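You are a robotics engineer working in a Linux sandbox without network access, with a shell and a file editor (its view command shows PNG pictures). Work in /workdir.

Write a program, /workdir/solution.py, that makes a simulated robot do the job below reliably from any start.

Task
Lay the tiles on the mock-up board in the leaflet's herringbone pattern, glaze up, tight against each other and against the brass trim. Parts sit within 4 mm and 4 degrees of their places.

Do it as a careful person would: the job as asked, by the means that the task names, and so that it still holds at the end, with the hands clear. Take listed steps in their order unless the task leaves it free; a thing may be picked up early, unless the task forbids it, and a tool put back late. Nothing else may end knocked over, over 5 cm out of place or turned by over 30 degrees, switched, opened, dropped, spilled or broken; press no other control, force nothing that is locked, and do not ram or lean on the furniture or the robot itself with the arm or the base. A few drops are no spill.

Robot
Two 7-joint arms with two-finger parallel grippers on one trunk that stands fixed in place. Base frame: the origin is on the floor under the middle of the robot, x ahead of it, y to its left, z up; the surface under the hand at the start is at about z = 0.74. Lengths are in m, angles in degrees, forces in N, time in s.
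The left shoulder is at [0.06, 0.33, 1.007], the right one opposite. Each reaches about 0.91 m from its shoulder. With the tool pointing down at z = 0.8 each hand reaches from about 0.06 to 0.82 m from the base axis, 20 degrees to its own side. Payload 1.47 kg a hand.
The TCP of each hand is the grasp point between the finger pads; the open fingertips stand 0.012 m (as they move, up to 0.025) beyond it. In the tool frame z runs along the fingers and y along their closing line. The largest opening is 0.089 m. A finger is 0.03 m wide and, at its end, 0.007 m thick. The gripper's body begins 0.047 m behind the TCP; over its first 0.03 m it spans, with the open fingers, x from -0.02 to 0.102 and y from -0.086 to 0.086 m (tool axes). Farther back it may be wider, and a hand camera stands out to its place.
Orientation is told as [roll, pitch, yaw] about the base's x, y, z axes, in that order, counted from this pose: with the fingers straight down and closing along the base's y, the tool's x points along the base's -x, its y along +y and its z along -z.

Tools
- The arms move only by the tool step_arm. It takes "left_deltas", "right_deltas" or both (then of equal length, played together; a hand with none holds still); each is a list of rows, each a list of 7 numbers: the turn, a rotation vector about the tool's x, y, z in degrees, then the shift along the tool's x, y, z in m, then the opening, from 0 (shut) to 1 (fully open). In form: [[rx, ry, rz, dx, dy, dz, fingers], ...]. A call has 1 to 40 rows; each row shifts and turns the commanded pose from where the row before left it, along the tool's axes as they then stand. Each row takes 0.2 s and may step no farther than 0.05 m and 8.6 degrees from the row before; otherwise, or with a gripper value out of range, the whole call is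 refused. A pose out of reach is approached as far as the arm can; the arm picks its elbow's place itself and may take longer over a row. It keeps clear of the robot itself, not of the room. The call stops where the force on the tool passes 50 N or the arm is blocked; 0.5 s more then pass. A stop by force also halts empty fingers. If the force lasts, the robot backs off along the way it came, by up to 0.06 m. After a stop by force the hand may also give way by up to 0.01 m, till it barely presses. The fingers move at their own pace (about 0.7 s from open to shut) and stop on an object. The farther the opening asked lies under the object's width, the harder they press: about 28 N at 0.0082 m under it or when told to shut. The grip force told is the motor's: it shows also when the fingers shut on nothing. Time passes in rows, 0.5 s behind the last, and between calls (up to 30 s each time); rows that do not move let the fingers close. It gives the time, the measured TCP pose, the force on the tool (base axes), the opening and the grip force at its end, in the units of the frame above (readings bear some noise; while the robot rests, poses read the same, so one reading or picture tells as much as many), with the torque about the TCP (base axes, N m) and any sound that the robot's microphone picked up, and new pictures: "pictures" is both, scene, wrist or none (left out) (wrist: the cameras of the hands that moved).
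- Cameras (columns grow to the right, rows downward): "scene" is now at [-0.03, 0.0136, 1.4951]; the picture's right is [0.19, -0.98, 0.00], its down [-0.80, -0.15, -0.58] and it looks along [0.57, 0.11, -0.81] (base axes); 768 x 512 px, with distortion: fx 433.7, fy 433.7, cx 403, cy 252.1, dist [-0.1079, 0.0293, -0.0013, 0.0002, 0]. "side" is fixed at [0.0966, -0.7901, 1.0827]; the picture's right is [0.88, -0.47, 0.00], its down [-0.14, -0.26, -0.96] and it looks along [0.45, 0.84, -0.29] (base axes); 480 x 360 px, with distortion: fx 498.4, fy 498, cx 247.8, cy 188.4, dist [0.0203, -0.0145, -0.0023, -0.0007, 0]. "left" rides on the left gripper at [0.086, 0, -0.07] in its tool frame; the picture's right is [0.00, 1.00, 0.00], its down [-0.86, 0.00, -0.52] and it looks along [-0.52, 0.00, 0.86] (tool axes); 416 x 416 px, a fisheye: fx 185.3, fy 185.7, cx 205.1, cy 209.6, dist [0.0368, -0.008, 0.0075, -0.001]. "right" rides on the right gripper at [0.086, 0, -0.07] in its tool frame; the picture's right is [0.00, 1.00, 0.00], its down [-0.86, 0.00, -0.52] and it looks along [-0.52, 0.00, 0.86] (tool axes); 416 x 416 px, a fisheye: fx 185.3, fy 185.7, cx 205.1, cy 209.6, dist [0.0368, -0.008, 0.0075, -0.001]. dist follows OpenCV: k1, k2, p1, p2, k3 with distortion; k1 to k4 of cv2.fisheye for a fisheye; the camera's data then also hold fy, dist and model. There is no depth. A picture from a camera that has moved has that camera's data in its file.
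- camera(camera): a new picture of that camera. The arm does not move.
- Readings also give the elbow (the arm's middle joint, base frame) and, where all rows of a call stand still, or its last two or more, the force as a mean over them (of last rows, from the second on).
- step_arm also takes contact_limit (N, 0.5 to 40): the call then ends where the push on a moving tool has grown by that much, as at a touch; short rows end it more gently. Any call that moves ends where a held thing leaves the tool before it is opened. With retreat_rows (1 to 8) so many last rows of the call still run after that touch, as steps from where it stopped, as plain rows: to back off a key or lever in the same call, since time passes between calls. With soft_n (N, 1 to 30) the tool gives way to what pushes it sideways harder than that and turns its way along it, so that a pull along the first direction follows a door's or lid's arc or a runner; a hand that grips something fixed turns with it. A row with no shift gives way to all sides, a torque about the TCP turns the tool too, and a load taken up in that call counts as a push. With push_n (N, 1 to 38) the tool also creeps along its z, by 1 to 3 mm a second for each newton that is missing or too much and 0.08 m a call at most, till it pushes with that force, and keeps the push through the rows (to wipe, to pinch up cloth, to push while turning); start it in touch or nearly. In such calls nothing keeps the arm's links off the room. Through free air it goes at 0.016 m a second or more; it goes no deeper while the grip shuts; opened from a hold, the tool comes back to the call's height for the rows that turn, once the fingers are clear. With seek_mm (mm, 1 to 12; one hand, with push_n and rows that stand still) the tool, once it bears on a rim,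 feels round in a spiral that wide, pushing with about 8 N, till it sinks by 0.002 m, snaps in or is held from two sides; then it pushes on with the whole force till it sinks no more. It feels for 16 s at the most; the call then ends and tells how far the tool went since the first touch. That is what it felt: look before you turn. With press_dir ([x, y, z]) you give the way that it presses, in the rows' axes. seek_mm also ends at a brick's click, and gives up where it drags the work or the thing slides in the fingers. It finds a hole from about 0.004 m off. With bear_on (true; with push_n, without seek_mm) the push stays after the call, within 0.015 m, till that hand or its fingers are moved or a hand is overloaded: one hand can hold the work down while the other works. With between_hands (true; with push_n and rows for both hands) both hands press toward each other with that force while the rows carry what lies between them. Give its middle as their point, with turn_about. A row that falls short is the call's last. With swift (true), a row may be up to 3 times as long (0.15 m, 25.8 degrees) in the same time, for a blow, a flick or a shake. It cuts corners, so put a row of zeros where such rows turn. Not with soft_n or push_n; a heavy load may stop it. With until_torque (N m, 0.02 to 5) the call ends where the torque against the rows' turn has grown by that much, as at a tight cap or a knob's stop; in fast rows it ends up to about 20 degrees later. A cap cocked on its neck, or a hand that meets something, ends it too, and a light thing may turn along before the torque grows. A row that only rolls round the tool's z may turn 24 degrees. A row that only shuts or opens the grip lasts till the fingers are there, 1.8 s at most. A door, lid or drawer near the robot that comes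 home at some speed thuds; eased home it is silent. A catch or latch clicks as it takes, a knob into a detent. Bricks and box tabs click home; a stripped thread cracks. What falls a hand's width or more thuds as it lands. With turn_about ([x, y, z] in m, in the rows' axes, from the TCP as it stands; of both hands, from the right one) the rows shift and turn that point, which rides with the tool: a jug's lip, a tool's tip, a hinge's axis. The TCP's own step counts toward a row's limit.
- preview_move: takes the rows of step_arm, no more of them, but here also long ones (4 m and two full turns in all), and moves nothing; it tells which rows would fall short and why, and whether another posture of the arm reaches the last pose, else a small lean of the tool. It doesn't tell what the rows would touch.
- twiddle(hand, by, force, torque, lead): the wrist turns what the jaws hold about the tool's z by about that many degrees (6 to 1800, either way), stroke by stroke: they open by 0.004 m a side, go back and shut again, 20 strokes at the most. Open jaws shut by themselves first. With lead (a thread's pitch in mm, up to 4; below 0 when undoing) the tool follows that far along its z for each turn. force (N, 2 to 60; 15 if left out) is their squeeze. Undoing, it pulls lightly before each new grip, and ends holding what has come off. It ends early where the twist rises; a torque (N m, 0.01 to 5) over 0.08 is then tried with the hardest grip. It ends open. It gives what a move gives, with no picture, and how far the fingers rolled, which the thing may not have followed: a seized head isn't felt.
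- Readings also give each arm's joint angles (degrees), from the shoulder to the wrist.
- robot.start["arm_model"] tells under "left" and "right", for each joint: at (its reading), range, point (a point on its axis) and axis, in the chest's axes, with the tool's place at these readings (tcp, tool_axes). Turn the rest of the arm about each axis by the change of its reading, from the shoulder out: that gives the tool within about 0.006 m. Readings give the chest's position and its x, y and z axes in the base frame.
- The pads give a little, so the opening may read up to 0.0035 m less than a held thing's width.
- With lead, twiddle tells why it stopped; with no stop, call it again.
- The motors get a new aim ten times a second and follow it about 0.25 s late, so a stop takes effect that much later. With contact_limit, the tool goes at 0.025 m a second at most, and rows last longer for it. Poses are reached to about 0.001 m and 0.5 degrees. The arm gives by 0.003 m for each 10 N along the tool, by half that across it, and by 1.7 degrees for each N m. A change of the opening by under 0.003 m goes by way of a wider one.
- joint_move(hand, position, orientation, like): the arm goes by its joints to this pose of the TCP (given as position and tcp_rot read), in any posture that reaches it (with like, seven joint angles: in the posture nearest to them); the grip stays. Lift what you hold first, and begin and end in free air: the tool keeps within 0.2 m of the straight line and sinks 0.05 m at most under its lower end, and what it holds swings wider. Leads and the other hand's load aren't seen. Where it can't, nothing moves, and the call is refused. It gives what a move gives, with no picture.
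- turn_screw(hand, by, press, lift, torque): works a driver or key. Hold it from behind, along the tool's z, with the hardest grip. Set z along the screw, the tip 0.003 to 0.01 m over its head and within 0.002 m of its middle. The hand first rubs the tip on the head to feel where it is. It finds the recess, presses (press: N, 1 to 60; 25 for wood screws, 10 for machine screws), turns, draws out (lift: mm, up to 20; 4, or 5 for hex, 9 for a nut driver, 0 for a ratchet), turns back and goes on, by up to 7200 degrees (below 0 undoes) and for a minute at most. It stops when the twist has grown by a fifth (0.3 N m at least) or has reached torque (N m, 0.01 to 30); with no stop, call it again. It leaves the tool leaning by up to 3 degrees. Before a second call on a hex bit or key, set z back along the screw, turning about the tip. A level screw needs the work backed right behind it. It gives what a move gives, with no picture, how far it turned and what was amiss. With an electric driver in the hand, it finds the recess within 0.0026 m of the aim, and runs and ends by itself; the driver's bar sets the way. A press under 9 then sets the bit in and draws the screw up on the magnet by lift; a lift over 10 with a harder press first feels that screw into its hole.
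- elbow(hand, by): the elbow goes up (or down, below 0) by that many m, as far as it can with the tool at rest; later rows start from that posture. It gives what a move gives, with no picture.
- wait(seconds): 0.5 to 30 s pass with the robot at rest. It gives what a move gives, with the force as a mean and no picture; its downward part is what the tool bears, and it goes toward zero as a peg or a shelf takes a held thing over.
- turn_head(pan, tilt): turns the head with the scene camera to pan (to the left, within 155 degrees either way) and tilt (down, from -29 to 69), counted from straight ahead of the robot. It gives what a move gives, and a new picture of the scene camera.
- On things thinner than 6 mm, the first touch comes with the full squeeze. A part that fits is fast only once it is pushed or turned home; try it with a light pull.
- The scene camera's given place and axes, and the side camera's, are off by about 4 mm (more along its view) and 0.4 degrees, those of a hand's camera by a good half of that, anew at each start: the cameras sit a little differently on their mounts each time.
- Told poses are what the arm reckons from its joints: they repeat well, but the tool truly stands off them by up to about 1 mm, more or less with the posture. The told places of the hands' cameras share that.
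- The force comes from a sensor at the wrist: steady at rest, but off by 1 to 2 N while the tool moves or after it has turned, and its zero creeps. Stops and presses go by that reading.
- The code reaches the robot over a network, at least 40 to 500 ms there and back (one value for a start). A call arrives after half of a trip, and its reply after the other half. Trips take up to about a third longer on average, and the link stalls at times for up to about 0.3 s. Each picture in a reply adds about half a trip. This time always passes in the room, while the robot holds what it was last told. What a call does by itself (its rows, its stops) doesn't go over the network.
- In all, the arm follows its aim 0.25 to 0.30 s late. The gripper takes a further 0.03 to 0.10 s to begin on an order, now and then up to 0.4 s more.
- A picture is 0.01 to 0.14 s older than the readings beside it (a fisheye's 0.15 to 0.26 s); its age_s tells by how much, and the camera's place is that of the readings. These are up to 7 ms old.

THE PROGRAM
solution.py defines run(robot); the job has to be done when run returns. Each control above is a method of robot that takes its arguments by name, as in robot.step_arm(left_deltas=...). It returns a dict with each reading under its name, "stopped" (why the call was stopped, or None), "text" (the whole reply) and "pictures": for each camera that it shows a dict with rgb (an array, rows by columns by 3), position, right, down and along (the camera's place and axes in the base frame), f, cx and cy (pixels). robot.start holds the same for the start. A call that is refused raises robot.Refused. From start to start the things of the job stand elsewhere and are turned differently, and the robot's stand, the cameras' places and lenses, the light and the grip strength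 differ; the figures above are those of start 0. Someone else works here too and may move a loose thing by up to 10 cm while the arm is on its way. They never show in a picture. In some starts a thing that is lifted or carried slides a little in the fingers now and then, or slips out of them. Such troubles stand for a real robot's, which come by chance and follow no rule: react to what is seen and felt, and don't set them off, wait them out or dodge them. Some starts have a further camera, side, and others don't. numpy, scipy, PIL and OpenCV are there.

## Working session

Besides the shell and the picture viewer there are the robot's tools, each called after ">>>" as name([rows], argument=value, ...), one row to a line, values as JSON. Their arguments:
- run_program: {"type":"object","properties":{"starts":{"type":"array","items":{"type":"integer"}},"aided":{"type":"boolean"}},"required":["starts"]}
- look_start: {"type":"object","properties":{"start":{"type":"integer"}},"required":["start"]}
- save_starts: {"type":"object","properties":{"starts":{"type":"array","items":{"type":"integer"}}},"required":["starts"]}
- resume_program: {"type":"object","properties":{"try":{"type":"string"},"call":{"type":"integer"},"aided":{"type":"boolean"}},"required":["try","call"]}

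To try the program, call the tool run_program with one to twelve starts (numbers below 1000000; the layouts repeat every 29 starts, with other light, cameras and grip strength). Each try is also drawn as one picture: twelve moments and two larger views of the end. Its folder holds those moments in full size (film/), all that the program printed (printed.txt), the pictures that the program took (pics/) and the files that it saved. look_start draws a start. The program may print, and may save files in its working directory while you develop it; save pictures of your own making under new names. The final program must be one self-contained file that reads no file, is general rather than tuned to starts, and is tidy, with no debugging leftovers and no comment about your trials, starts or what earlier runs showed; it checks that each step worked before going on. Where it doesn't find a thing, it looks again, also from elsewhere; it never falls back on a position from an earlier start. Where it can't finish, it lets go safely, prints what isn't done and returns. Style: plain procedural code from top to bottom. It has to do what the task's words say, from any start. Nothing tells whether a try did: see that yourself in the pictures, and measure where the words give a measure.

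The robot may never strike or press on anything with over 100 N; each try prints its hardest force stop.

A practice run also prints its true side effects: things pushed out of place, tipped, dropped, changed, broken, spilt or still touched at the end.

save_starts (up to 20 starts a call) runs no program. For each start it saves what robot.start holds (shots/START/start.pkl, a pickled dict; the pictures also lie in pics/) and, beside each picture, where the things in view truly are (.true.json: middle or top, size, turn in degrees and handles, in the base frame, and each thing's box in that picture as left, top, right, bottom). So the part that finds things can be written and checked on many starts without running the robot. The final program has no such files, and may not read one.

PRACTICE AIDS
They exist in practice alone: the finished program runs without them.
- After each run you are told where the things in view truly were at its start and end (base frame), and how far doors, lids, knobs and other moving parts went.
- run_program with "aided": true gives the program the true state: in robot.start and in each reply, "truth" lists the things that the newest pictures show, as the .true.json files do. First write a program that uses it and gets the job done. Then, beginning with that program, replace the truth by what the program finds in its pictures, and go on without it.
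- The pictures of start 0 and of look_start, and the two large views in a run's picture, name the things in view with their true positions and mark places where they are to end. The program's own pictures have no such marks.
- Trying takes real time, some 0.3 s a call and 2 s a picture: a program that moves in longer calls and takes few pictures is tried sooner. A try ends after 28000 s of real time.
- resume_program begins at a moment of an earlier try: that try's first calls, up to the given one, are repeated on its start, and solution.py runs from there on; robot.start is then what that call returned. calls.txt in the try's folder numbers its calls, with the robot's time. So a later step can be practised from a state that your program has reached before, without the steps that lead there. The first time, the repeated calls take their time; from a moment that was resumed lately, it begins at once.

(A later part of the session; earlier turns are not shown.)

```bash
cd /workdir; cat dev/p2_vision.py
```

```text
# ---------------------------------------------------------------- pictures

def project(view, points, mount=None):
    """The pixels at which points of the base frame show; mount stands in for the camera's known offset."""
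    lens, k = view.lens, view.lens["dist"]
    camera = view.told @ (view.mount if mount is None else mount)
    x, y, z = np.moveaxis((points - camera[:3, 3]) @ camera[:3, :3], -1, 0)
    if lens["model"] == "fisheye":
        radius = np.hypot(x, y) + 1e-12
        slant = np.arctan2(radius, z)
        scale = slant * np.polyval([k[3], k[2], k[1], k[0], 1], slant ** 2) / radius
        u, v = x * scale, y * scale
    else:
        z = np.maximum(z, 0.55 * np.hypot(x, y))
        x, y = x / z, y / z
        r2 = x * x + y * y
        scale = np.polyval([k[4], k[1], k[0], 1], r2)
        u = x * scale + 2 * k[2] * x * y + k[3] * (r2 + 2 * x * x)
        v = y * scale + 2 * k[3] * x * y + k[2] * (r2 + 2 * y * y)
    return np.stack([lens["f"] * u + lens["cx"], lens["fy"] * v + lens["cy"]], axis=-1)


def sample(view, pixels):
    grid = np.float32(pixels).reshape(len(pixels), -1, 2)
    return cv2.remap(view.image, grid, None, cv2.INTER_LINEAR).reshape(*pixels.shape[:-1], 3)


def colours_at(view, points):
    return sample(view, project(view, points))


def tones(colours):
    """Lightness, redness and yellowness on a log scale, on which exposure and colour cast are mere offsets."""
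    red, green, blue = np.moveaxis(np.log(np.maximum(colours, 0) + 8), -1, 0)
    return np.stack([(red + green + blue) / 3, red - green, green - blue], axis=-1)


def materials(view, colours):
    """What the colours are likely to be, judged against the table's colour in the same picture."""
    light, red, yellow = np.moveaxis(tones(colours) - view.table_tone, -1, 0)
    return SimpleNamespace(
        light=light,
        dark=colours.max(axis=-1) < 0.5 * np.exp(view.table_tone[0]),
        table=(abs(red) < 0.1) & (abs(yellow) < 0.12) & (abs(light) < 0.6),
        green=(red < -0.37) & (light > -0.9),
        pale=(red >= -0.37) & (red < -0.11) & (yellow < 0.1) & (light > 0.15),
        brass=(yellow > 0.25) & (light > -0.6))


def make_view(job, camera, picture):
    told = frame(picture["position"])
    told[:3, :3] = np.column_stack([picture["right"], picture["down"], picture["along"]])
    image = cv2.GaussianBlur(np.float32(picture["rgb"]), (0, 0), 0.7)
    if camera in HANDS:
        image[round(picture["cy"] + 0.6 * picture["f"]):] = 0  # the gripper's own body
    view = SimpleNamespace(camera=camera, lens=picture, told=told, mount=job.mounts[camera], image=image)
    axis = unit(told[:3, 2] - 0.2 * UP)
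    aim = told[:3, 3] + axis * (job.table - told[2, 3]) / axis[2]
    points = (aim + lattice((0.6, 0.7), 0.015)).reshape(-1, 3)
    colours = colours_at(view, points)
    shown = colours.max(axis=1) > 25
    bare = shown & look_up(job.bare, points)
    view.table_tone = np.median(tones(colours[bare if bare.sum() > 50 else shown]), axis=0)
    return view


def trace_rim(view, pose, size, span):
    """Where the picture shows a rectangle's rim, and how well all four sides lie on edges as it is, from 0 to 1.

    A tile's rim is the innermost edge within span pixels. The board's is a strong edge, along the trims the outermost.
    """
    is_board = size == BOARD_SIZE
    ends = corners(size)
    sides = [np.linspace(a, b, round(np.sqrt(norm(b - a)) * 60))[1:-1] for a, b in zip(ends, np.roll(ends, -1, 0))]
    points, side = np.vstack(sides), np.repeat(range(4), [len(side) for side in sides])
    ahead = unit(np.roll(ends, -1, 0) - ends)[side]
    pixels = project(view, transform(pose, points))
    along = unit(project(view, transform(pose, points + 0.001 * ahead)) - pixels)
    outward = along[:, ::-1] * [-1, 1]
    offsets = np.arange(-span - 1, span + 1.1, 0.5)
    across = pixels[:, None] + offsets[:, None] * outward[:, None]
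    profile = np.mean([sample(view, across + k * along[:, None]) for k in (-1, 0, 1)], axis=0)
    slope = norm(profile[:, 2:] - profile[:, :-2], axis=2)
    before, here, after = slope[:, :-2], slope[:, 1:-1], slope[:, 2:]
    least = np.maximum(7, (0.45 if is_board else 0.2) * here.max(axis=1, keepdims=True))
    peaks = (here >= before) & (here > after) & (here > least)
    trimmed = is_board & np.isin(side, (0, 3))
    first = range(len(points)), np.where(trimmed, -1 - peaks[:, ::-1].argmax(axis=1), peaks.argmax(axis=1))
    bend = np.maximum(2 * here[first] - before[first] - after[first], 1e-6)
    offset = offsets[2:-2][first[1]] + 0.25 * (after[first] - before[first]) / bend
    hidden = materials(view, profile[:, 0]).dark
    seen = peaks.any(axis=1) & ~hidden
    marks = np.where(hidden, 0.5, np.max(peaks * np.exp(-(offsets[2:-2] / 1.8) ** 2), axis=1))
    by_side = np.bincount(side, marks) / np.bincount(side)
    return SimpleNamespace(points=points[seen], outward=outward[seen], agreement=(by_side.mean() + by_side.min()) / 2,
                           pixels=(pixels + offset[:, None] * outward)[seen])


def rim_errors(view, pose, rim, mount=None):
    return np.sum((project(view, transform(pose, rim.points), mount) - rim.pixels) * rim.outward, axis=1)


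def nudge(values, free=range(6)):
    """A small change of pose from millimetres and degrees; free tells which of the six are given."""
    change = np.zeros(6)
    change[list(free)] = values
    return frame(change[:3] / 1000, *change[3:])


def fit_rectangle(view, pose, size, spans, free=(0, 1, 5)):
    """The pose that lays the rectangle on the picture's edges, and how well they then agree."""
    for span in spans:
        rim = trace_rim(view, pose, size, span)
        fit = least_squares(lambda x: np.append(rim_errors(view, pose @ nudge(x, free), rim), 0.03 * x),
                            np.zeros(len(free)), loss="cauchy", f_scale=span / 3, max_nfev=12, xtol=1e-3, ftol=1e-3)
        pose = pose @ nudge(fit.x, free)
    return pose, trace_rim(view, pose, size, 3).agreement


# ---------------------------------------------------------------- finding the board

def board_rim(view, board):
    pose = fit_rectangle(view, board, BOARD_SIZE, (5, 3), range(6))[0]
    return trace_rim(view, pose, BOARD_SIZE, 2)


def spot_board(job, view):
    """The pose of the pale board with brass along two edges, or None."""
    cell = 2 * CELL
    x, y, _ = np.moveaxis(lattice(BOARD_SIZE, cell, 0.019), -1, 0)
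    inside = np.float32((abs(x) < BOARD_SIZE[0] / 2) & (abs(y) < BOARD_SIZE[1] / 2))
    beyond = np.maximum(x - FIELD_SIZE[0] / 2, y - FIELD_SIZE[1] / 2)
    trims = np.float32((beyond > -0.004) & (beyond < 0.02)) * inside
    face = inside / inside.sum() - 0.5 * (1 - inside) / (1 - inside).sum()
    area = lattice((1.0, 1.4), cell)
    best, board = 0.7, None
    for yaw in range(-44, 45, 2):
        points = transform(frame([0.6, 0, job.table + BOARD_THICKNESS], yaw=yaw), area)
        seen = materials(view, colours_at(view, points))
        brass = cv2.matchTemplate(np.float32(seen.brass), trims / trims.sum(), cv2.TM_CCORR)
        score = (brass + cv2.matchTemplate(np.float32(seen.pale | seen.brass), face, cv2.TM_CCORR)) * (brass > 0.1)
        row, column = np.unravel_index(score.argmax(), score.shape)
        if score[row, column] > best:
            best = score[row, column]
            board = frame(points[row + face.shape[0] // 2, column + face.shape[1] // 2], yaw=yaw)
    if board is None:
        return None
    board = fit_rectangle(view, board, BOARD_SIZE, (6, 4))[0]
    return board if board_rim(view, board).agreement > 0.5 else None


def calibrate(job, sightings, free):
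    """Fit the board's pose and the cameras' offsets on their mounts to all sightings of the board's rim.

    Each sighting may also be off by about a millimetre on its own, as the arm's told poses are.
    """
    cameras = sorted({view.camera for view, _ in sightings})
    spread = np.concatenate([np.multiply([4, 4, 6, 0.4, 0.4, 0.4], 0.6 if c in HANDS else 1) for c in cameras])
    rims = [(view, board_rim(view, board)) for view, board in sightings]
    ends = np.cumsum([len(spread), 3 * len(rims), len(free)])

    def unpack(x):
        offsets, slips, change = np.split(x, ends[:2])
        mounts = dict(zip(cameras, map(nudge, offsets.reshape(-1, 6))))
        return job.board @ nudge(change, free), mounts, slips.reshape(-1, 3), offsets / spread

    def errors(x):
        board, mounts, slips, offsets = unpack(x)
        seen = [rim_errors(view, shifted(board, slip / 1000), rim, mounts[view.camera])
                for (view, rim), slip in zip(rims, slips)]
        return np.concatenate([*seen, *slips, offsets])

    job.board, mounts, _, _ = unpack(least_squares(errors, np.zeros(ends[-1]), loss="soft_l1").x)
    job.mounts.update(mounts)
    job.table = job.board[2, 3] - BOARD_THICKNESS
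    job.places = pattern_places(job.board)


def chart_table(job, view):
    """Note where the table is bare, and where the leaflet stands behind the board."""
    points = map_points(job.table)
    seen = materials(view, colours_at(view, points))
    job.bare = cv2.medianBlur(np.uint8(seen.table), 5) > 0
    behind = transform(inv(job.board), points)[..., 0] > BOARD_SIZE[0] / 2 + 0.03
    card = cv2.morphologyEx(np.uint8(seen.pale & behind), cv2.MORPH_CLOSE, np.ones((7, 7)))
    cv2.drawContours(card, cv2.findContours(card, cv2.RETR_EXTERNAL, cv2.CHAIN_APPROX_SIMPLE)[0], -1, 1, cv2.FILLED)
    card = cv2.morphologyEx(card, cv2.MORPH_OPEN, np.ones((21, 71)))
    job.leaflet = cv2.dilate(card, np.ones((11, 15))) > 0


# ---------------------------------------------------------------- finding tiles

def along_sight(view, points, height):
    """The points at that height which show in the same pixels as the given ones."""
    eye = (view.told @ view.mount)[:3, 3]
    return eye + (points - eye) * ((height - eye[2]) / (points[..., 2:] - eye[2]))


def glazes(job, view, points):
    """The colours at the points, and for each glaze whether it shows there."""
    colours = colours_at(view, points)
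    seen = materials(view, colours)
    spots = transform(job.board, lattice(BOARD_SIZE, 0.01, -0.006))
    board = materials(view, colours_at(view, spots))
    bare = board.pale & (look_up(height_map(job), spots) < job.board[2, 3] + 0.003)
    board_light = np.median(board.light[bare]) if bare.sum() > 20 else 0.5
    local = transform(inv(job.board), along_sight(view, points, job.board[2, 3]))
    over_board = np.all(abs(local[..., :2]) < np.divide(BOARD_SIZE, 2) + 0.004, axis=-1)
    white = seen.pale & (seen.light > np.where(over_board, board_light + 0.13, 0.35))
    return colours, {"green": seen.green, "white": white}


def shows(job, view, tile):
    """Whether the picture has the tile's glaze where its pose puts it. Glare may whiten much of a green one."""
    colours, glaze = glazes(job, view, face_points(tile))
    green, white = glaze["green"].mean(), glaze["white"].mean()
    if materials(view, colours).table.mean() > 0.3:
        return False
    return green > 0.12 if tile.colour == "green" else white > 0.3 and green < 0.05


def is_gone(job, view, tile):
    """Whether the picture has bare table or board where the tile was."""
    colours, glaze = glazes(job, view, face_points(tile))
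    seen = materials(view, colours)
    return np.mean(seen.table | (seen.pale & ~glaze["white"])) > 0.4


def match_outlines(plane, colours, glaze, least):
    """Scores and tiles whose outline and glaze fit a square picture from above the plane's origin."""
    count = len(colours)
    middle = (count - 1) / 2
    found = []
    for yaw in range(0, 90, 5):
        turn = cv2.getRotationMatrix2D((middle, middle), -yaw, 1)
        image = cv2.warpAffine(colours, turn, (count, count))
        masks = {colour: cv2.warpAffine(np.float32(mask), turn, (count, count)) for colour, mask in glaze.items()}
        steps = [norm(np.roll(image, 1, axis) - np.roll(image, -1, axis), axis=2) for axis in (0, 1)]
        edges = [np.clip((step - 6) / 18, 0, 1) for step in steps]
        for size in ((SIDE, SIDE), (2 * SIDE, SIDE), (SIDE, 2 * SIDE)):
            rows, columns = (int(side / CELL / 2) for side in size)
            ends, flanks = cv2.blur(edges[0], (2 * columns - 3, 1)), cv2.blur(edges[1], (1, 2 * rows - 3))
            rim = sum(np.roll(ends, s * rows, 0) + np.roll(flanks, s * columns, 1) for s in (1, -1)) / 4
            for colour, mask in masks.items():
                score = rim * cv2.blur(mask, (2 * columns - 1, 2 * rows - 1)) ** 2
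                for cell in np.argwhere((score > least) & (score == cv2.dilate(score, np.ones((13, 13))))):
                    pose = plane @ frame(yaw=yaw) @ frame([*(cell - middle) * CELL, 0], yaw=90 * (columns > rows))
                    found.append((score[tuple(cell)], make_tile(colour, max(size), pose)))
    return found


def spot_tiles(job, view, middle, width):
    """Scores and loose tiles that a picture from afar may show in a square about the middle, likeliest first."""
    plane = frame([*middle[:2], job.table + THICKNESS])
    points = transform(plane, lattice((width, width), CELL))
    colours, glaze = glazes(job, view, points)
    table = cv2.blur(np.float32(materials(view, colours).table), (61, 61)) > 0.25
    laid_height = job.board[2, 3] + THICKNESS
    raised = along_sight(view, points, laid_height)
    heights = height_map(job)
    workplace = (table | (look_up(heights, raised) > job.table + 0.005)) & ~look_up(job.leaflet, points)
    glaze = {colour: np.float32(mask & workplace) for colour, mask in glaze.items()}
    for place in job.places[:job.laid]:
        within = np.all(abs(transform(inv(place.pose), raised)[..., :2]) < np.divide(place.size, 2) + 0.004, axis=-1)
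        glaze[place.colour][within] *= 0.5
    matches = match_outlines(plane, colours, glaze, 0.27)
    for _, tile in matches:
        higher = along_sight(view, tile.pose[:3, 3], laid_height)
        if look_up(heights, higher) > job.table + 0.005:
            tile.pose[:3, 3] = higher
    return sorted(matches, key=lambda match: -match[0] - 0.15 * (match[1].size[0] > SIDE))


def take_stock(job, view, middle, width):
    """Bring the list of loose tiles up to date with a picture from afar. Faint ones count while their kind is short."""
    known, fresh = [tile for tile in job.loose if not is_gone(job, view, tile)], []
    for score, tile in spot_tiles(job, view, middle, width):
        same = [other for other in known if other.colour == tile.colour and overlap(tile, other) > 0.3]
        if any(overlap(tile, other) > 0.3 for other in fresh) or not all(on_table(job, other) for other in same):
            continue
        have, need = (sum(other.name == tile.name for other in tiles) for tiles in (known + fresh, job.places[job.laid:]))
        if score > 0.45 or (have < need and not same):
            known = [other for other in known if not any(other is old for old in same)]
            fresh.append(moved(tile, fit_rectangle(view, tile.pose, tile.face, (2,))[0]))
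    job.loose = known + fresh


def resting_pose(heights, tile, inset):
    """The lowest pose that the tile can take on what lies under it, leaving out that much of its rim."""
    level = levelled(tile.pose, 0)
    underside = transform(tile.pose, lattice(tile.size, 0.003, -inset).reshape(-1, 3) - THICKNESS * UP)
    ground = look_up(heights, underside)
    height, slope = float(ground.max()), (0, 0)
    if np.ptp(ground) > 0.002:
        terms = np.column_stack([np.ones(len(ground)), transform(inv(level), underside)[:, :2]])
        height, *slope = linprog([1, 0, 0], -terms, -ground, bounds=[(None, None), (-1, 1), (-1, 1)]).x
    pitch, roll = np.degrees(np.arctan(slope))
    return level @ frame(height * UP, roll, -pitch) @ frame(THICKNESS * UP)


def fit_resting(view, heights, tile, inset):
    """The tile fitted to the picture's edges as it would rest on what lies there, and how well the edges agree."""
    for span in (7, 4, 3):
        pose = resting_pose(heights, tile, inset)
        pose[:3, 3] = along_sight(view, tile.pose[:3, 3], pose[2, 3])
        pose, agreement = fit_rectangle(view, pose, tile.face, (span,))
        tile = moved(tile, pose)
    return tile, agreement


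def guess_poses(job, view, expected, radius):
    """Rough poses, flat at one height or another, in which the picture may show the tile within the radius."""
    guesses = []
    for level in (1, 2, 3, 4):
        plane = frame([*expected.pose[:2, 3], job.table + 0.0095 * level])
        colours, glaze = glazes(job, view, transform(plane, lattice((0.14, 0.14), CELL, radius)))
        mask = np.maximum(glaze[expected.colour], 0.75 * materials(view, colours).pale)
        distinct = []
        matches = match_outlines(plane, colours, {expected.colour: mask}, 0.35)
        for _, tile in sorted(matches, key=lambda match: 3 * apart(match[1].pose, expected.pose) - match[0]):
            if (len(distinct) < 5 and tile.name == expected.name and apart(tile.pose, expected.pose) < radius
                    and all(overlap(tile, other) < 0.8 for other in distinct) and shows(job, view, tile)):
                distinct.append(tile)
        guesses += distinct
    return guesses


def measure_tile(job, view, expected):
    """The loose tile nearest the expected one in a picture from close by, lying flat or propped up; or None."""
    heights = surroundings(job, expected)
    tile, agreement = fit_resting(view, heights, expected, 0.005)
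    if agreement > 0.7 and tilt(tile.pose) < 1 and shows(job, view, tile):
        return tile
    best, found = -np.inf, None
    for guess in [expected, *guess_poses(job, view, expected, 0.11)]:
        pose, agreement = fit_rectangle(view, guess.pose, guess.face, (7, 4, 3), range(6))
        free = moved(guess, pose)
        afloat = pose[2, 3] > resting_pose(heights, free, 0.005)[2, 3]
        fits = [(agreement - 0.3, free)] if afloat else []
        for start, inset in product((guess, free), (0.005, 0.001)):
            tile, agreement = fit_resting(view, heights, start, inset)
            fits.append((agreement - 0.15 * (inset < 0.005 or tilt(tile.pose) > 1), tile))
        for agreement, tile in fits:
            merit = agreement - 1.5 * apart(tile.pose, expected.pose)
            if agreement > 0.58 and merit > best and shows(job, view, tile):
                best, found = merit, tile
    return found
```

```bash
cd /workdir; cat dev/p3_motion.py dev/p4_plan.py
```

```text
# ---------------------------------------------------------------- moving the arms

def fingertip(opening):
    """How far the fingertips stand beyond the TCP; their linkage swings them forward as they shut."""
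    return np.interp(opening, [0, 0.031, 0.049, 0.062, 0.076, 0.089], [0.0244, 0.0249, 0.0229, 0.0207, 0.0169, 0.0122])


def gripper_points(opening, closed_to):
    """Points round the gripper in its own frame, over all that the fingers sweep as they close."""
    tip, outer = fingertip(closed_to), opening / 2 + FINGER_THICKNESS + 0.002
    across = np.linspace(-0.5, 0.5, 7) * FINGER_WIDTH
    half = np.array([
        *product(across, np.linspace(closed_to / 2 + 0.002, outer, 4), (tip, tip - 0.008)),
        *product(across, (outer + 0.007,), (tip - 0.016, tip - 0.035)),
        *product((-0.025, 0.025), (0, 0.045, 0.09), (-0.04,)),
        *product((0.07, 0.11), (0.02,), (-0.045, -0.09)),
        *product((-0.065, 0.065), (0, 0.06), (-0.09, -0.2))])
    return np.vstack([half, half * [1, -1, 1]])


def is_clear(heights, pose, points):
    points = transform(pose, points)
    return bool(np.all(points[..., 2] > look_up(heights, points)))


def wrist(job, hand, pose):
    """For a tool pose: the wrist's distance from the shoulder, and the last joint's turn with the elbow up."""
    x, y, z = (pose[:3, 3] - TOOL_LENGTH * pose[:3, 2] - job.shoulder[hand]) @ pose[:3, :3]
    return np.hypot(np.hypot(x, y) - WRIST_OFFSET, z), np.degrees(np.arctan2(y, x))


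def in_reach(job, hand, pose):
    stretch, twist = wrist(job, hand, pose)
    return STRETCH_RANGE[0] < stretch < STRETCH_RANGE[1] and abs(twist) < TWIST_LIMIT


def tool_pose(job, hand, position, along, twist):
    """The pose with the fingers along a direction and the last joint turned by twist."""
    z = unit(along)
    y = unit(np.cross(z, position - job.shoulder[hand]))
    pose = frame(position)
    pose[:3, :3] = np.column_stack([np.cross(y, z), y, z])
    return pose @ frame(yaw=-twist)


def way(job, hand, start, goal, step):
    """Poses, one for each row, along a straight line that turns the last joint the way round that it can go."""
    ends = [np.array([*pose[:3, 3], *pose[:3, 2], wrist(job, hand, pose)[1]]) for pose in (start, goal)]
    count = 1 + int(max(norm(goal[:3, 3] - start[:3, 3]) / step, abs(ends[1][6] - ends[0][6]) / 16))
    while True:
        poses = [tool_pose(job, hand, row[:3], row[3:6], row[6]) for row in np.linspace(*ends, count + 1)]
        if max(angle_between(a, b) for a, b in zip(poses, poses[1:])) < 8.4:
            return poses[1:]
        count += 1


def way_round(job, hand, start, goal, step):
    """The straight way if that keeps the gripper off the leaflet, else one that swings in toward the robot."""
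    heights, sweep = height_map(job) * job.leaflet, gripper_points(FULL_OPENING, FULL_OPENING)
    ways = []
    for limit in max(start[0, 3], goal[0, 3]) - np.arange(0, 0.25, 0.04):
        inner = [shifted(pose, [limit - pose[0, 3], 0, 0]) for pose in (start, goal) if pose[0, 3] > limit]
        poses = [pose for a, b in zip([start, *inner], [*inner, goal]) for pose in way(job, hand, a, b, step)]
        ways.append((sum(not is_clear(heights, pose, sweep) for pose in poses), poses))
        if ways[-1][0] == 0:
            break
    return min(ways, key=lambda entry: entry[0])[1]


def measured_pose(job, hand):
    return frame(job.reply[f"{hand}_position"], *job.reply[f"{hand}_tcp_rot"]) @ frame(pitch=180)


def holds_tile(job, hand):
    return abs(job.reply[f"{hand}_gripper_width"] - SIDE) < 0.005 and job.reply[f"{hand}_finger_force"] > 4


def play(job, hand, poses, **options):
    """Run the hand through the poses, a row each. Tells whether it got through without a stop."""
    for first in range(0, len(poses), 40):
        part = [job.aim[hand], *poses[first:first + 40]]
        steps = [inv(a) @ b for a, b in zip(part, part[1:])]
        rows = [[*Rotation.from_matrix(step[:3, :3]).as_rotvec(degrees=True), *step[:3, 3],
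                 job.opening[hand] / FULL_OPENING] for step in steps]
        job.reply = job.robot.step_arm(**{f"{hand}_deltas": np.array(rows).tolist()}, **options)
        job.aim[hand] = part[-1]
        if job.reply["stopped"]:
            return False
    return True


def travel(job, hand, *goals, step=0.048, look=False):
    """Move through free air by way of the goals; with look, give the hand camera's view at rest at the end."""
    for _ in range(3):
        poses = []
        for start, goal in zip([job.aim[hand], *goals], goals):
            poses += way_round(job, hand, start, goal, step) + [goal]
        through = play(job, hand, poses, pictures="wrist") if look else play(job, hand, poses[:-1])
        now = measured_pose(job, hand)
        if through and norm(now[:3, 3] - goals[-1][:3, 3]) < 0.003 and angle_between(now, goals[-1]) < 1.5:
            return make_view(job, hand, job.reply["pictures"][hand]) if look else None
        job.aim[hand] = measured_pose(job, hand)
        if not through:
            raise Setback(job.reply["stopped"])
        goals = goals[-1:]
    raise Setback(f"the {hand} hand falls short of its goal")


def feel(job, hand, direction, distance, beyond, limit=5.0):
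    """Move till a touch, slowly about the distance where it is expected, and at most so far beyond.

    Gives how far the hand went and whether it touched.
    """
    start = job.aim[hand]
    slow_from = max(0.0, distance - 0.003)
    stride = 0.004 if direction[2] < -0.5 else 0.0025
    marks = [*np.arange(slow_from, 1e-4, -stride)[::-1],
             *np.linspace(slow_from, distance + beyond, 2 + int((distance + beyond - slow_from) / 0.0013))[1:]]
    touched = not play(job, hand, [shifted(start, mark * direction) for mark in marks], contact_limit=limit)
    went = (measured_pose(job, hand)[:3, 3] - start[:3, 3]) @ direction
    if touched:
        job.aim[hand] = shifted(start, went * direction)
    return went, touched


def set_fingers(job, hand, opening):
    job.opening[hand] = opening
    if not play(job, hand, [job.aim[hand]]):
        job.aim[hand] = measured_pose(job, hand)


def raised(job, pose, clearance=HOVER):
    """The pose itself, or the one straight above it that has the fingertips that high over the laid tiles."""
    floor = job.board[2, 3] + THICKNESS + fingertip(0) + clearance
    return shifted(pose, max(0.0, floor - pose[2, 3]) * UP)


def parking_pose(job, hand):
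    shoulder = job.shoulder[hand]
    return frame(shoulder + [0.08, 0.41 * np.sign(shoulder[1]), 0.05], roll=180)


def settle_arm(job, hand):
    """Put the arm into its parking posture: out to the side, the elbow up and no joint near its end."""
    pose = parking_pose(job, hand)
    try:
        job.reply = job.robot.joint_move(hand=hand, position=pose[:3, 3].tolist(), orientation=[0, 0, 180],
                                         like=[-79, -12, 0, 115, 0, 77, -79])
    except job.robot.Refused:
        travel(job, hand, pose)
        return
    job.aim[hand] = measured_pose(job, hand) if job.reply["stopped"] else pose


def park(job):
    """Take the working hand out of the head camera's sight and the other hand's way."""
    hand = job.working
    if hand is None:
        return
    if raised(job, job.aim[hand], 0.03)[2, 3] > job.aim[hand][2, 3]:
        travel(job, hand, raised(job, job.aim[hand]), step=0.02)
    job.opening[hand] = FULL_OPENING
    travel(job, hand, parking_pose(job, hand))
    settle_arm(job, hand)
    job.working = None


def employ(job, hand):
    if job.working != hand:
        park(job)
        job.working = hand


# ---------------------------------------------------------------- choosing how to handle a tile

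def rests_free(heights, tile, room):
    """Whether the tile would lie flat where its pose puts it, with that much room all round."""
    ground = tile.pose[2, 3] - THICKNESS
    under = look_up(heights, transform(tile.pose, corners(tile.size, -0.008)))
    around = look_up(heights, transform(tile.pose, lattice(tile.size, 0.005, room)))
    return under.min() > ground - 0.003 and around.max() < ground + 0.003


def setbacks_at(job, tile):
    return sum(other is not None and other.name == tile.name and apart(tile.pose, other.pose) < 0.02
               for other in job.setbacks)


def effort(job, hand, pose):
    """A cost for bringing that hand into that pose."""
    stretch, twist = wrist(job, hand, pose)
    return (abs(twist - wrist(job, hand, job.aim[hand])[1]) / 120 + max(0, abs(twist) - 120) / 30
            + max(0, stretch - 0.62) / 0.01 + 3 * (job.working not in (None, hand)))


def grip_options(job, tile, heights):
    """The ways to grip the tile across its width, cheapest first. A hold is the tool's pose in the tile's frame."""
    depths = (0.008,) if tilt(tile.pose) < 1 else (0.007, 0.0055, 0.004)
    sweeps = {opening: gripper_points(opening, SIDE) for opening in (0.07, 0.062, 0.056)}
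    grips = []
    for turn, lean in product(symmetries(tile), (0, 10, -10, 20, 30, 40)):
        rise = FINGER_WIDTH / 2 * abs(np.sin(np.radians(lean)))
        touching = frame([0, 0, rise], pitch=-lean, yaw=turn) @ frame([0, 0, fingertip(SIDE)], roll=180)
        for hand in HANDS:
            for depth, opening in product(depths, sweeps):
                hold = shifted(touching, -depth * UP)
                pose = tile.pose @ hold
                if in_reach(job, hand, pose) and is_clear(heights, pose, sweeps[opening]):
                    cost = effort(job, hand, pose) + abs(lean) / 10 + 200 * (0.07 - opening) + 1000 * (0.008 - depth)
                    grips.append(SimpleNamespace(hand=hand, hold=hold, opening=opening, cost=cost))
                    break
    return sorted(grips, key=lambda grip: grip.cost)


def plan_carry(job, tile, heights, grips, spots):
    """The cheapest of the grips that also sets the tile down on one of the spots (cost, pose), or None."""
    sweep = gripper_points(RELEASE_OPENING, SIDE)
    turns = [frame(yaw=turn) for turn in symmetries(tile)]
    best = None
    for grip, (extra, spot), turn in product(grips, spots, turns):
        pick, put = tile.pose @ grip.hold, spot @ turn @ grip.hold
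        if in_reach(job, grip.hand, put):
            cost = grip.cost + extra + effort(job, grip.hand, put) + 3 * apart(pick, put)
            if (best is None or cost < best.cost) and is_clear(heights, put, sweep):
                best = SimpleNamespace(action=carry, hand=grip.hand, pose=pick, opening=grip.opening,
                                       hold=grip.hold, spot=spot @ turn, cost=cost)
    return best


def spots_before(job, place, heights):
    """Where to set a tile down to push it into its place: a finger's room away, or more if the arm needs it."""
    spots = []
    for ahead, aside in product(range(4), repeat=2):
        pose = shifted(place.pose, -job.board[:3, :2] @ (FINGER_ROOM * np.array([1 + ahead, 1 + aside])))
        if ahead + aside < 4 and rests_free(heights, moved(place, pose), 0.008):
            spots.append((1.3 * (ahead + aside), pose))
    return spots


def plan_set_aside(job, tile, heights, grips, place):
    """A carry to a bare spot of the table, from which one of the hands gets the tile to the place, if given."""
    room = CELL * cv2.distanceTransform(np.uint8(job.bare & (heights < job.table + 0.003)), cv2.DIST_L2, 3)
    points = (lattice((0.42, 1.32), 0.03) + [0.51, 0, job.table + THICKNESS]).reshape(-1, 3)
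    points = points[look_up(room, points) > tile.size[0] / 2 + 0.025]
    goal = job.board if place is None else place.pose
    detour = norm(points - tile.pose[:3, 3], axis=1) + norm(points - goal[:3, 3], axis=1)
    onward = [] if place is None else spots_before(job, place, heights)
    plans = []
    for point in points[np.argsort(detour)]:
        for yaw in (0, 90):
            there = moved(tile, frame(point, yaw=yaw))
            plan = plan_carry(job, tile, heights, grips[:4], [(8, there.pose)])
            if plan is None:
                continue
            upright = [grip for grip in grip_options(job, there, heights)
                       if tilt(grip.hold) < 25 and wrist(job, grip.hand, there.pose @ grip.hold)[0] < 0.61]
            sequel = plan_carry(job, there, heights, upright, onward or [(0, there.pose)])
            if sequel is not None:
                plan.cost += sequel.cost
                plans.append(plan)
        if len(plans) >= 12:
            break
    return min(plans, key=lambda plan: plan.cost, default=None)


def pressing_pose(job, hand, point, lean):
    """The pose in which the nearly shut fingers, leaning away from the shoulder, just touch the point."""
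    outward = np.degrees(np.arctan2(*(point - job.shoulder[hand])[1::-1]))
    heel = FINGER_WIDTH / 2 * (lean > 0)
    return frame(point, pitch=-lean, yaw=outward) @ frame([heel, 0, fingertip(DRAG_OPENING)], roll=180)


def plan_drag(job, tile, heights):
    """A way to draw a tile by its top to where it can be gripped, if it is too far, hemmed in or propped up."""
    lowest = transform(tile.pose, corners(tile.size))[:, 2].min() - THICKNESS
    footprint = transform(tile.pose, lattice(tile.size, 0.005, -0.001))
    ground = max(job.table, look_up(heights, footprint).min(), lowest)
    sweep = gripper_points(DRAG_OPENING, DRAG_OPENING)
    shifts = []
    for bearing in range(0, 360, 20):
        direction = frame(yaw=heading(tile.pose) + bearing)[:3, 0]
        blocked = np.sum(look_up(heights, footprint) > ground + 0.005)
        for distance in np.arange(0.01, 0.22, 0.01):
            under = look_up(heights, footprint + distance * direction)
            if np.sum(under > ground + 0.005) > blocked:
                break
            blocked = np.sum(under > ground + 0.005)
            shifts.append((distance, direction, under.max()))
    for distance, direction, level in sorted(shifts, key=lambda shift: shift[0]):
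        short, there = (moved(tile, levelled(shifted(tile.pose, d * direction), level + THICKNESS))
                        for d in (distance - 0.015, distance))
        near = min(norm((short.pose[:3, 3] - job.shoulder[hand])[:2]) for hand in HANDS) < 0.8
        if not (near and distance > 0.025 and rests_free(heights, there, 0.008) and grip_options(job, short, heights)
                and grip_options(job, there, heights)):
            continue
        for inset, lean, hand in product((0, 0.01, 0.018), (15, 30, 45, 55), HANDS):
            toward = unit(((job.shoulder[hand] - tile.pose[:3, 3]) @ tile.pose[:3, :3]) * [1, 1, 0])
            pose = pressing_pose(job, hand, transform(tile.pose, inset * toward), lean)
            ends = pose, shifted(pose, distance * direction)
            if all(in_reach(job, hand, end) and is_clear(heights, end, sweep) for end in ends):
                return SimpleNamespace(action=drag, hand=hand, pose=pose, opening=0.07, shift=distance * direction,
                                       spot=there.pose, cost=30 + 10 * distance)
    return None


def plan_push(job, tile, place, axis):
    """A way to push the tile home along one of the board's axes with the flat of the shut fingers, or None."""
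    heights = surroundings(job, tile)
    direction = job.board[:3, axis]
    rear = (corners(tile.size) @ tile.pose[:3, :3].T @ direction).max() + 0.005
    half = (corners(place.size) @ place.pose[:3, :3].T @ direction).max()
    distance = misfit(job, tile, place)[0][axis] + rear - half
    start = levelled(shifted(tile.pose, -rear * direction), job.board[2, 3] + PUSH_HEIGHT)[:3, 3]
    sweep = gripper_points(0, 0)
    plans = []
    for sideways, ahead, turn in product((0, 10, -10, 20, -20, 30, -30), (0, 10, 20), (90, -90)):
        slope = np.radians(abs(sideways))
        bearing = min(FINGER_WIDTH, (THICKNESS - PUSH_HEIGHT) / max(np.sin(slope), 1e-6))
        offset = [0, np.sign(sideways) * (FINGER_WIDTH - bearing) / 2 * np.cos(slope),
                  FINGER_WIDTH / 2 * np.sin(slope) + max(0, 2 * FINGER_THICKNESS * np.sin(np.radians(ahead)) - 0.0015)]
        pose = (frame(start, yaw=heading(job.board) + 90 * axis) @ frame(offset, roll=sideways) @ frame(pitch=-ahead)
                @ frame([-FINGER_THICKNESS, 0, fingertip(0)], roll=180, yaw=turn))
        for hand in HANDS:
            ends = pose, shifted(pose, max(0, distance - 0.005) * direction)
            if all(in_reach(job, hand, shifted(end, 0.01 * direction)) and is_clear(heights, end, sweep) for end in ends):
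                cost = effort(job, hand, ends[1]) + (sideways / 15) ** 2 + (ahead / 9) ** 2
                plans.append(SimpleNamespace(hand=hand, pose=pose, direction=direction, distance=distance, cost=cost))
    return min(plans, key=lambda plan: plan.cost, default=None)


def lies_before(job, tile, place):
    """Whether the tile lies on the board such that two pushes bring it into the place."""
    if place is None or tile.name != place.name or tilt(tile.pose) > 1:
        return False
    gap, askew = misfit(job, tile, place)
    return -0.004 < min(gap[:2]) < 0.04 and max(gap[:2]) < 0.075 and abs(gap[2]) < 0.003 and askew < 15


def sits_in(job, tile, place, tolerance):
    gap, askew = misfit(job, tile, place)
    return lies_before(job, tile, place) and max(gap[:2]) < tolerance and askew < SQUARE


def plan_for(job, tile, place):
    """The next thing to do with a tile that is to go to the place, or out of the way; None if there is no way."""
    heights = surroundings(job, tile)
    grips = grip_options(job, tile, heights)
    if grips and setbacks_at(job, tile) > 1:
        plan = plan_drag(job, tile, heights)
        if plan is not None:
            return plan
    plan = None
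    if grips and place is not None:
        plan = plan_carry(job, tile, heights, grips, spots_before(job, place, heights))
    if grips and plan is None:
        plan = plan_set_aside(job, tile, heights, grips, place)
    return plan or plan_drag(job, tile, heights)


def workable(job):
    """The loose tiles, but for those that have come to nothing time and again."""
    return [tile for tile in job.loose if setbacks_at(job, tile) < 4]


def strays(job):
    """The loose tiles that lie on the board or lean on it."""
    return [tile for tile in workable(job) if not on_table(job, tile)
            and np.all(abs(transform(inv(job.board), tile.pose[:3, 3])[:2]) < np.divide(BOARD_SIZE, 2) + SIDE)]


def choose(job, place):
    """Which tile to handle next and where it is bound: one that is in the way, else one for the place; or None."""
    wanted = [tile for tile in workable(job) if place is not None and tile.name == place.name]
    astray = strays(job)
    for tile in wanted:
        alone = len(astray) == 1 and astray[0] is tile
        if sits_in(job, tile, place, FAIR) or (alone and (lies_before(job, tile, place) or plan_for(job, tile, place))):
            return tile, place
    crowding = [tile for tile in workable(job) if any(0 < apart(tile.pose, other.pose) < 0.16 for other in wanted + astray)]
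    for tiles, goal in ((astray, None), (wanted, place), (crowding, None)):
        plans = [(plan_for(job, tile, goal), tile) for tile in tiles]
        costs = [(plan.cost + 8 * setbacks_at(job, tile), tile) for plan, tile in plans if plan is not None]
        if costs:
            return min(costs, key=lambda entry: entry[0])[1], goal
    return None
```

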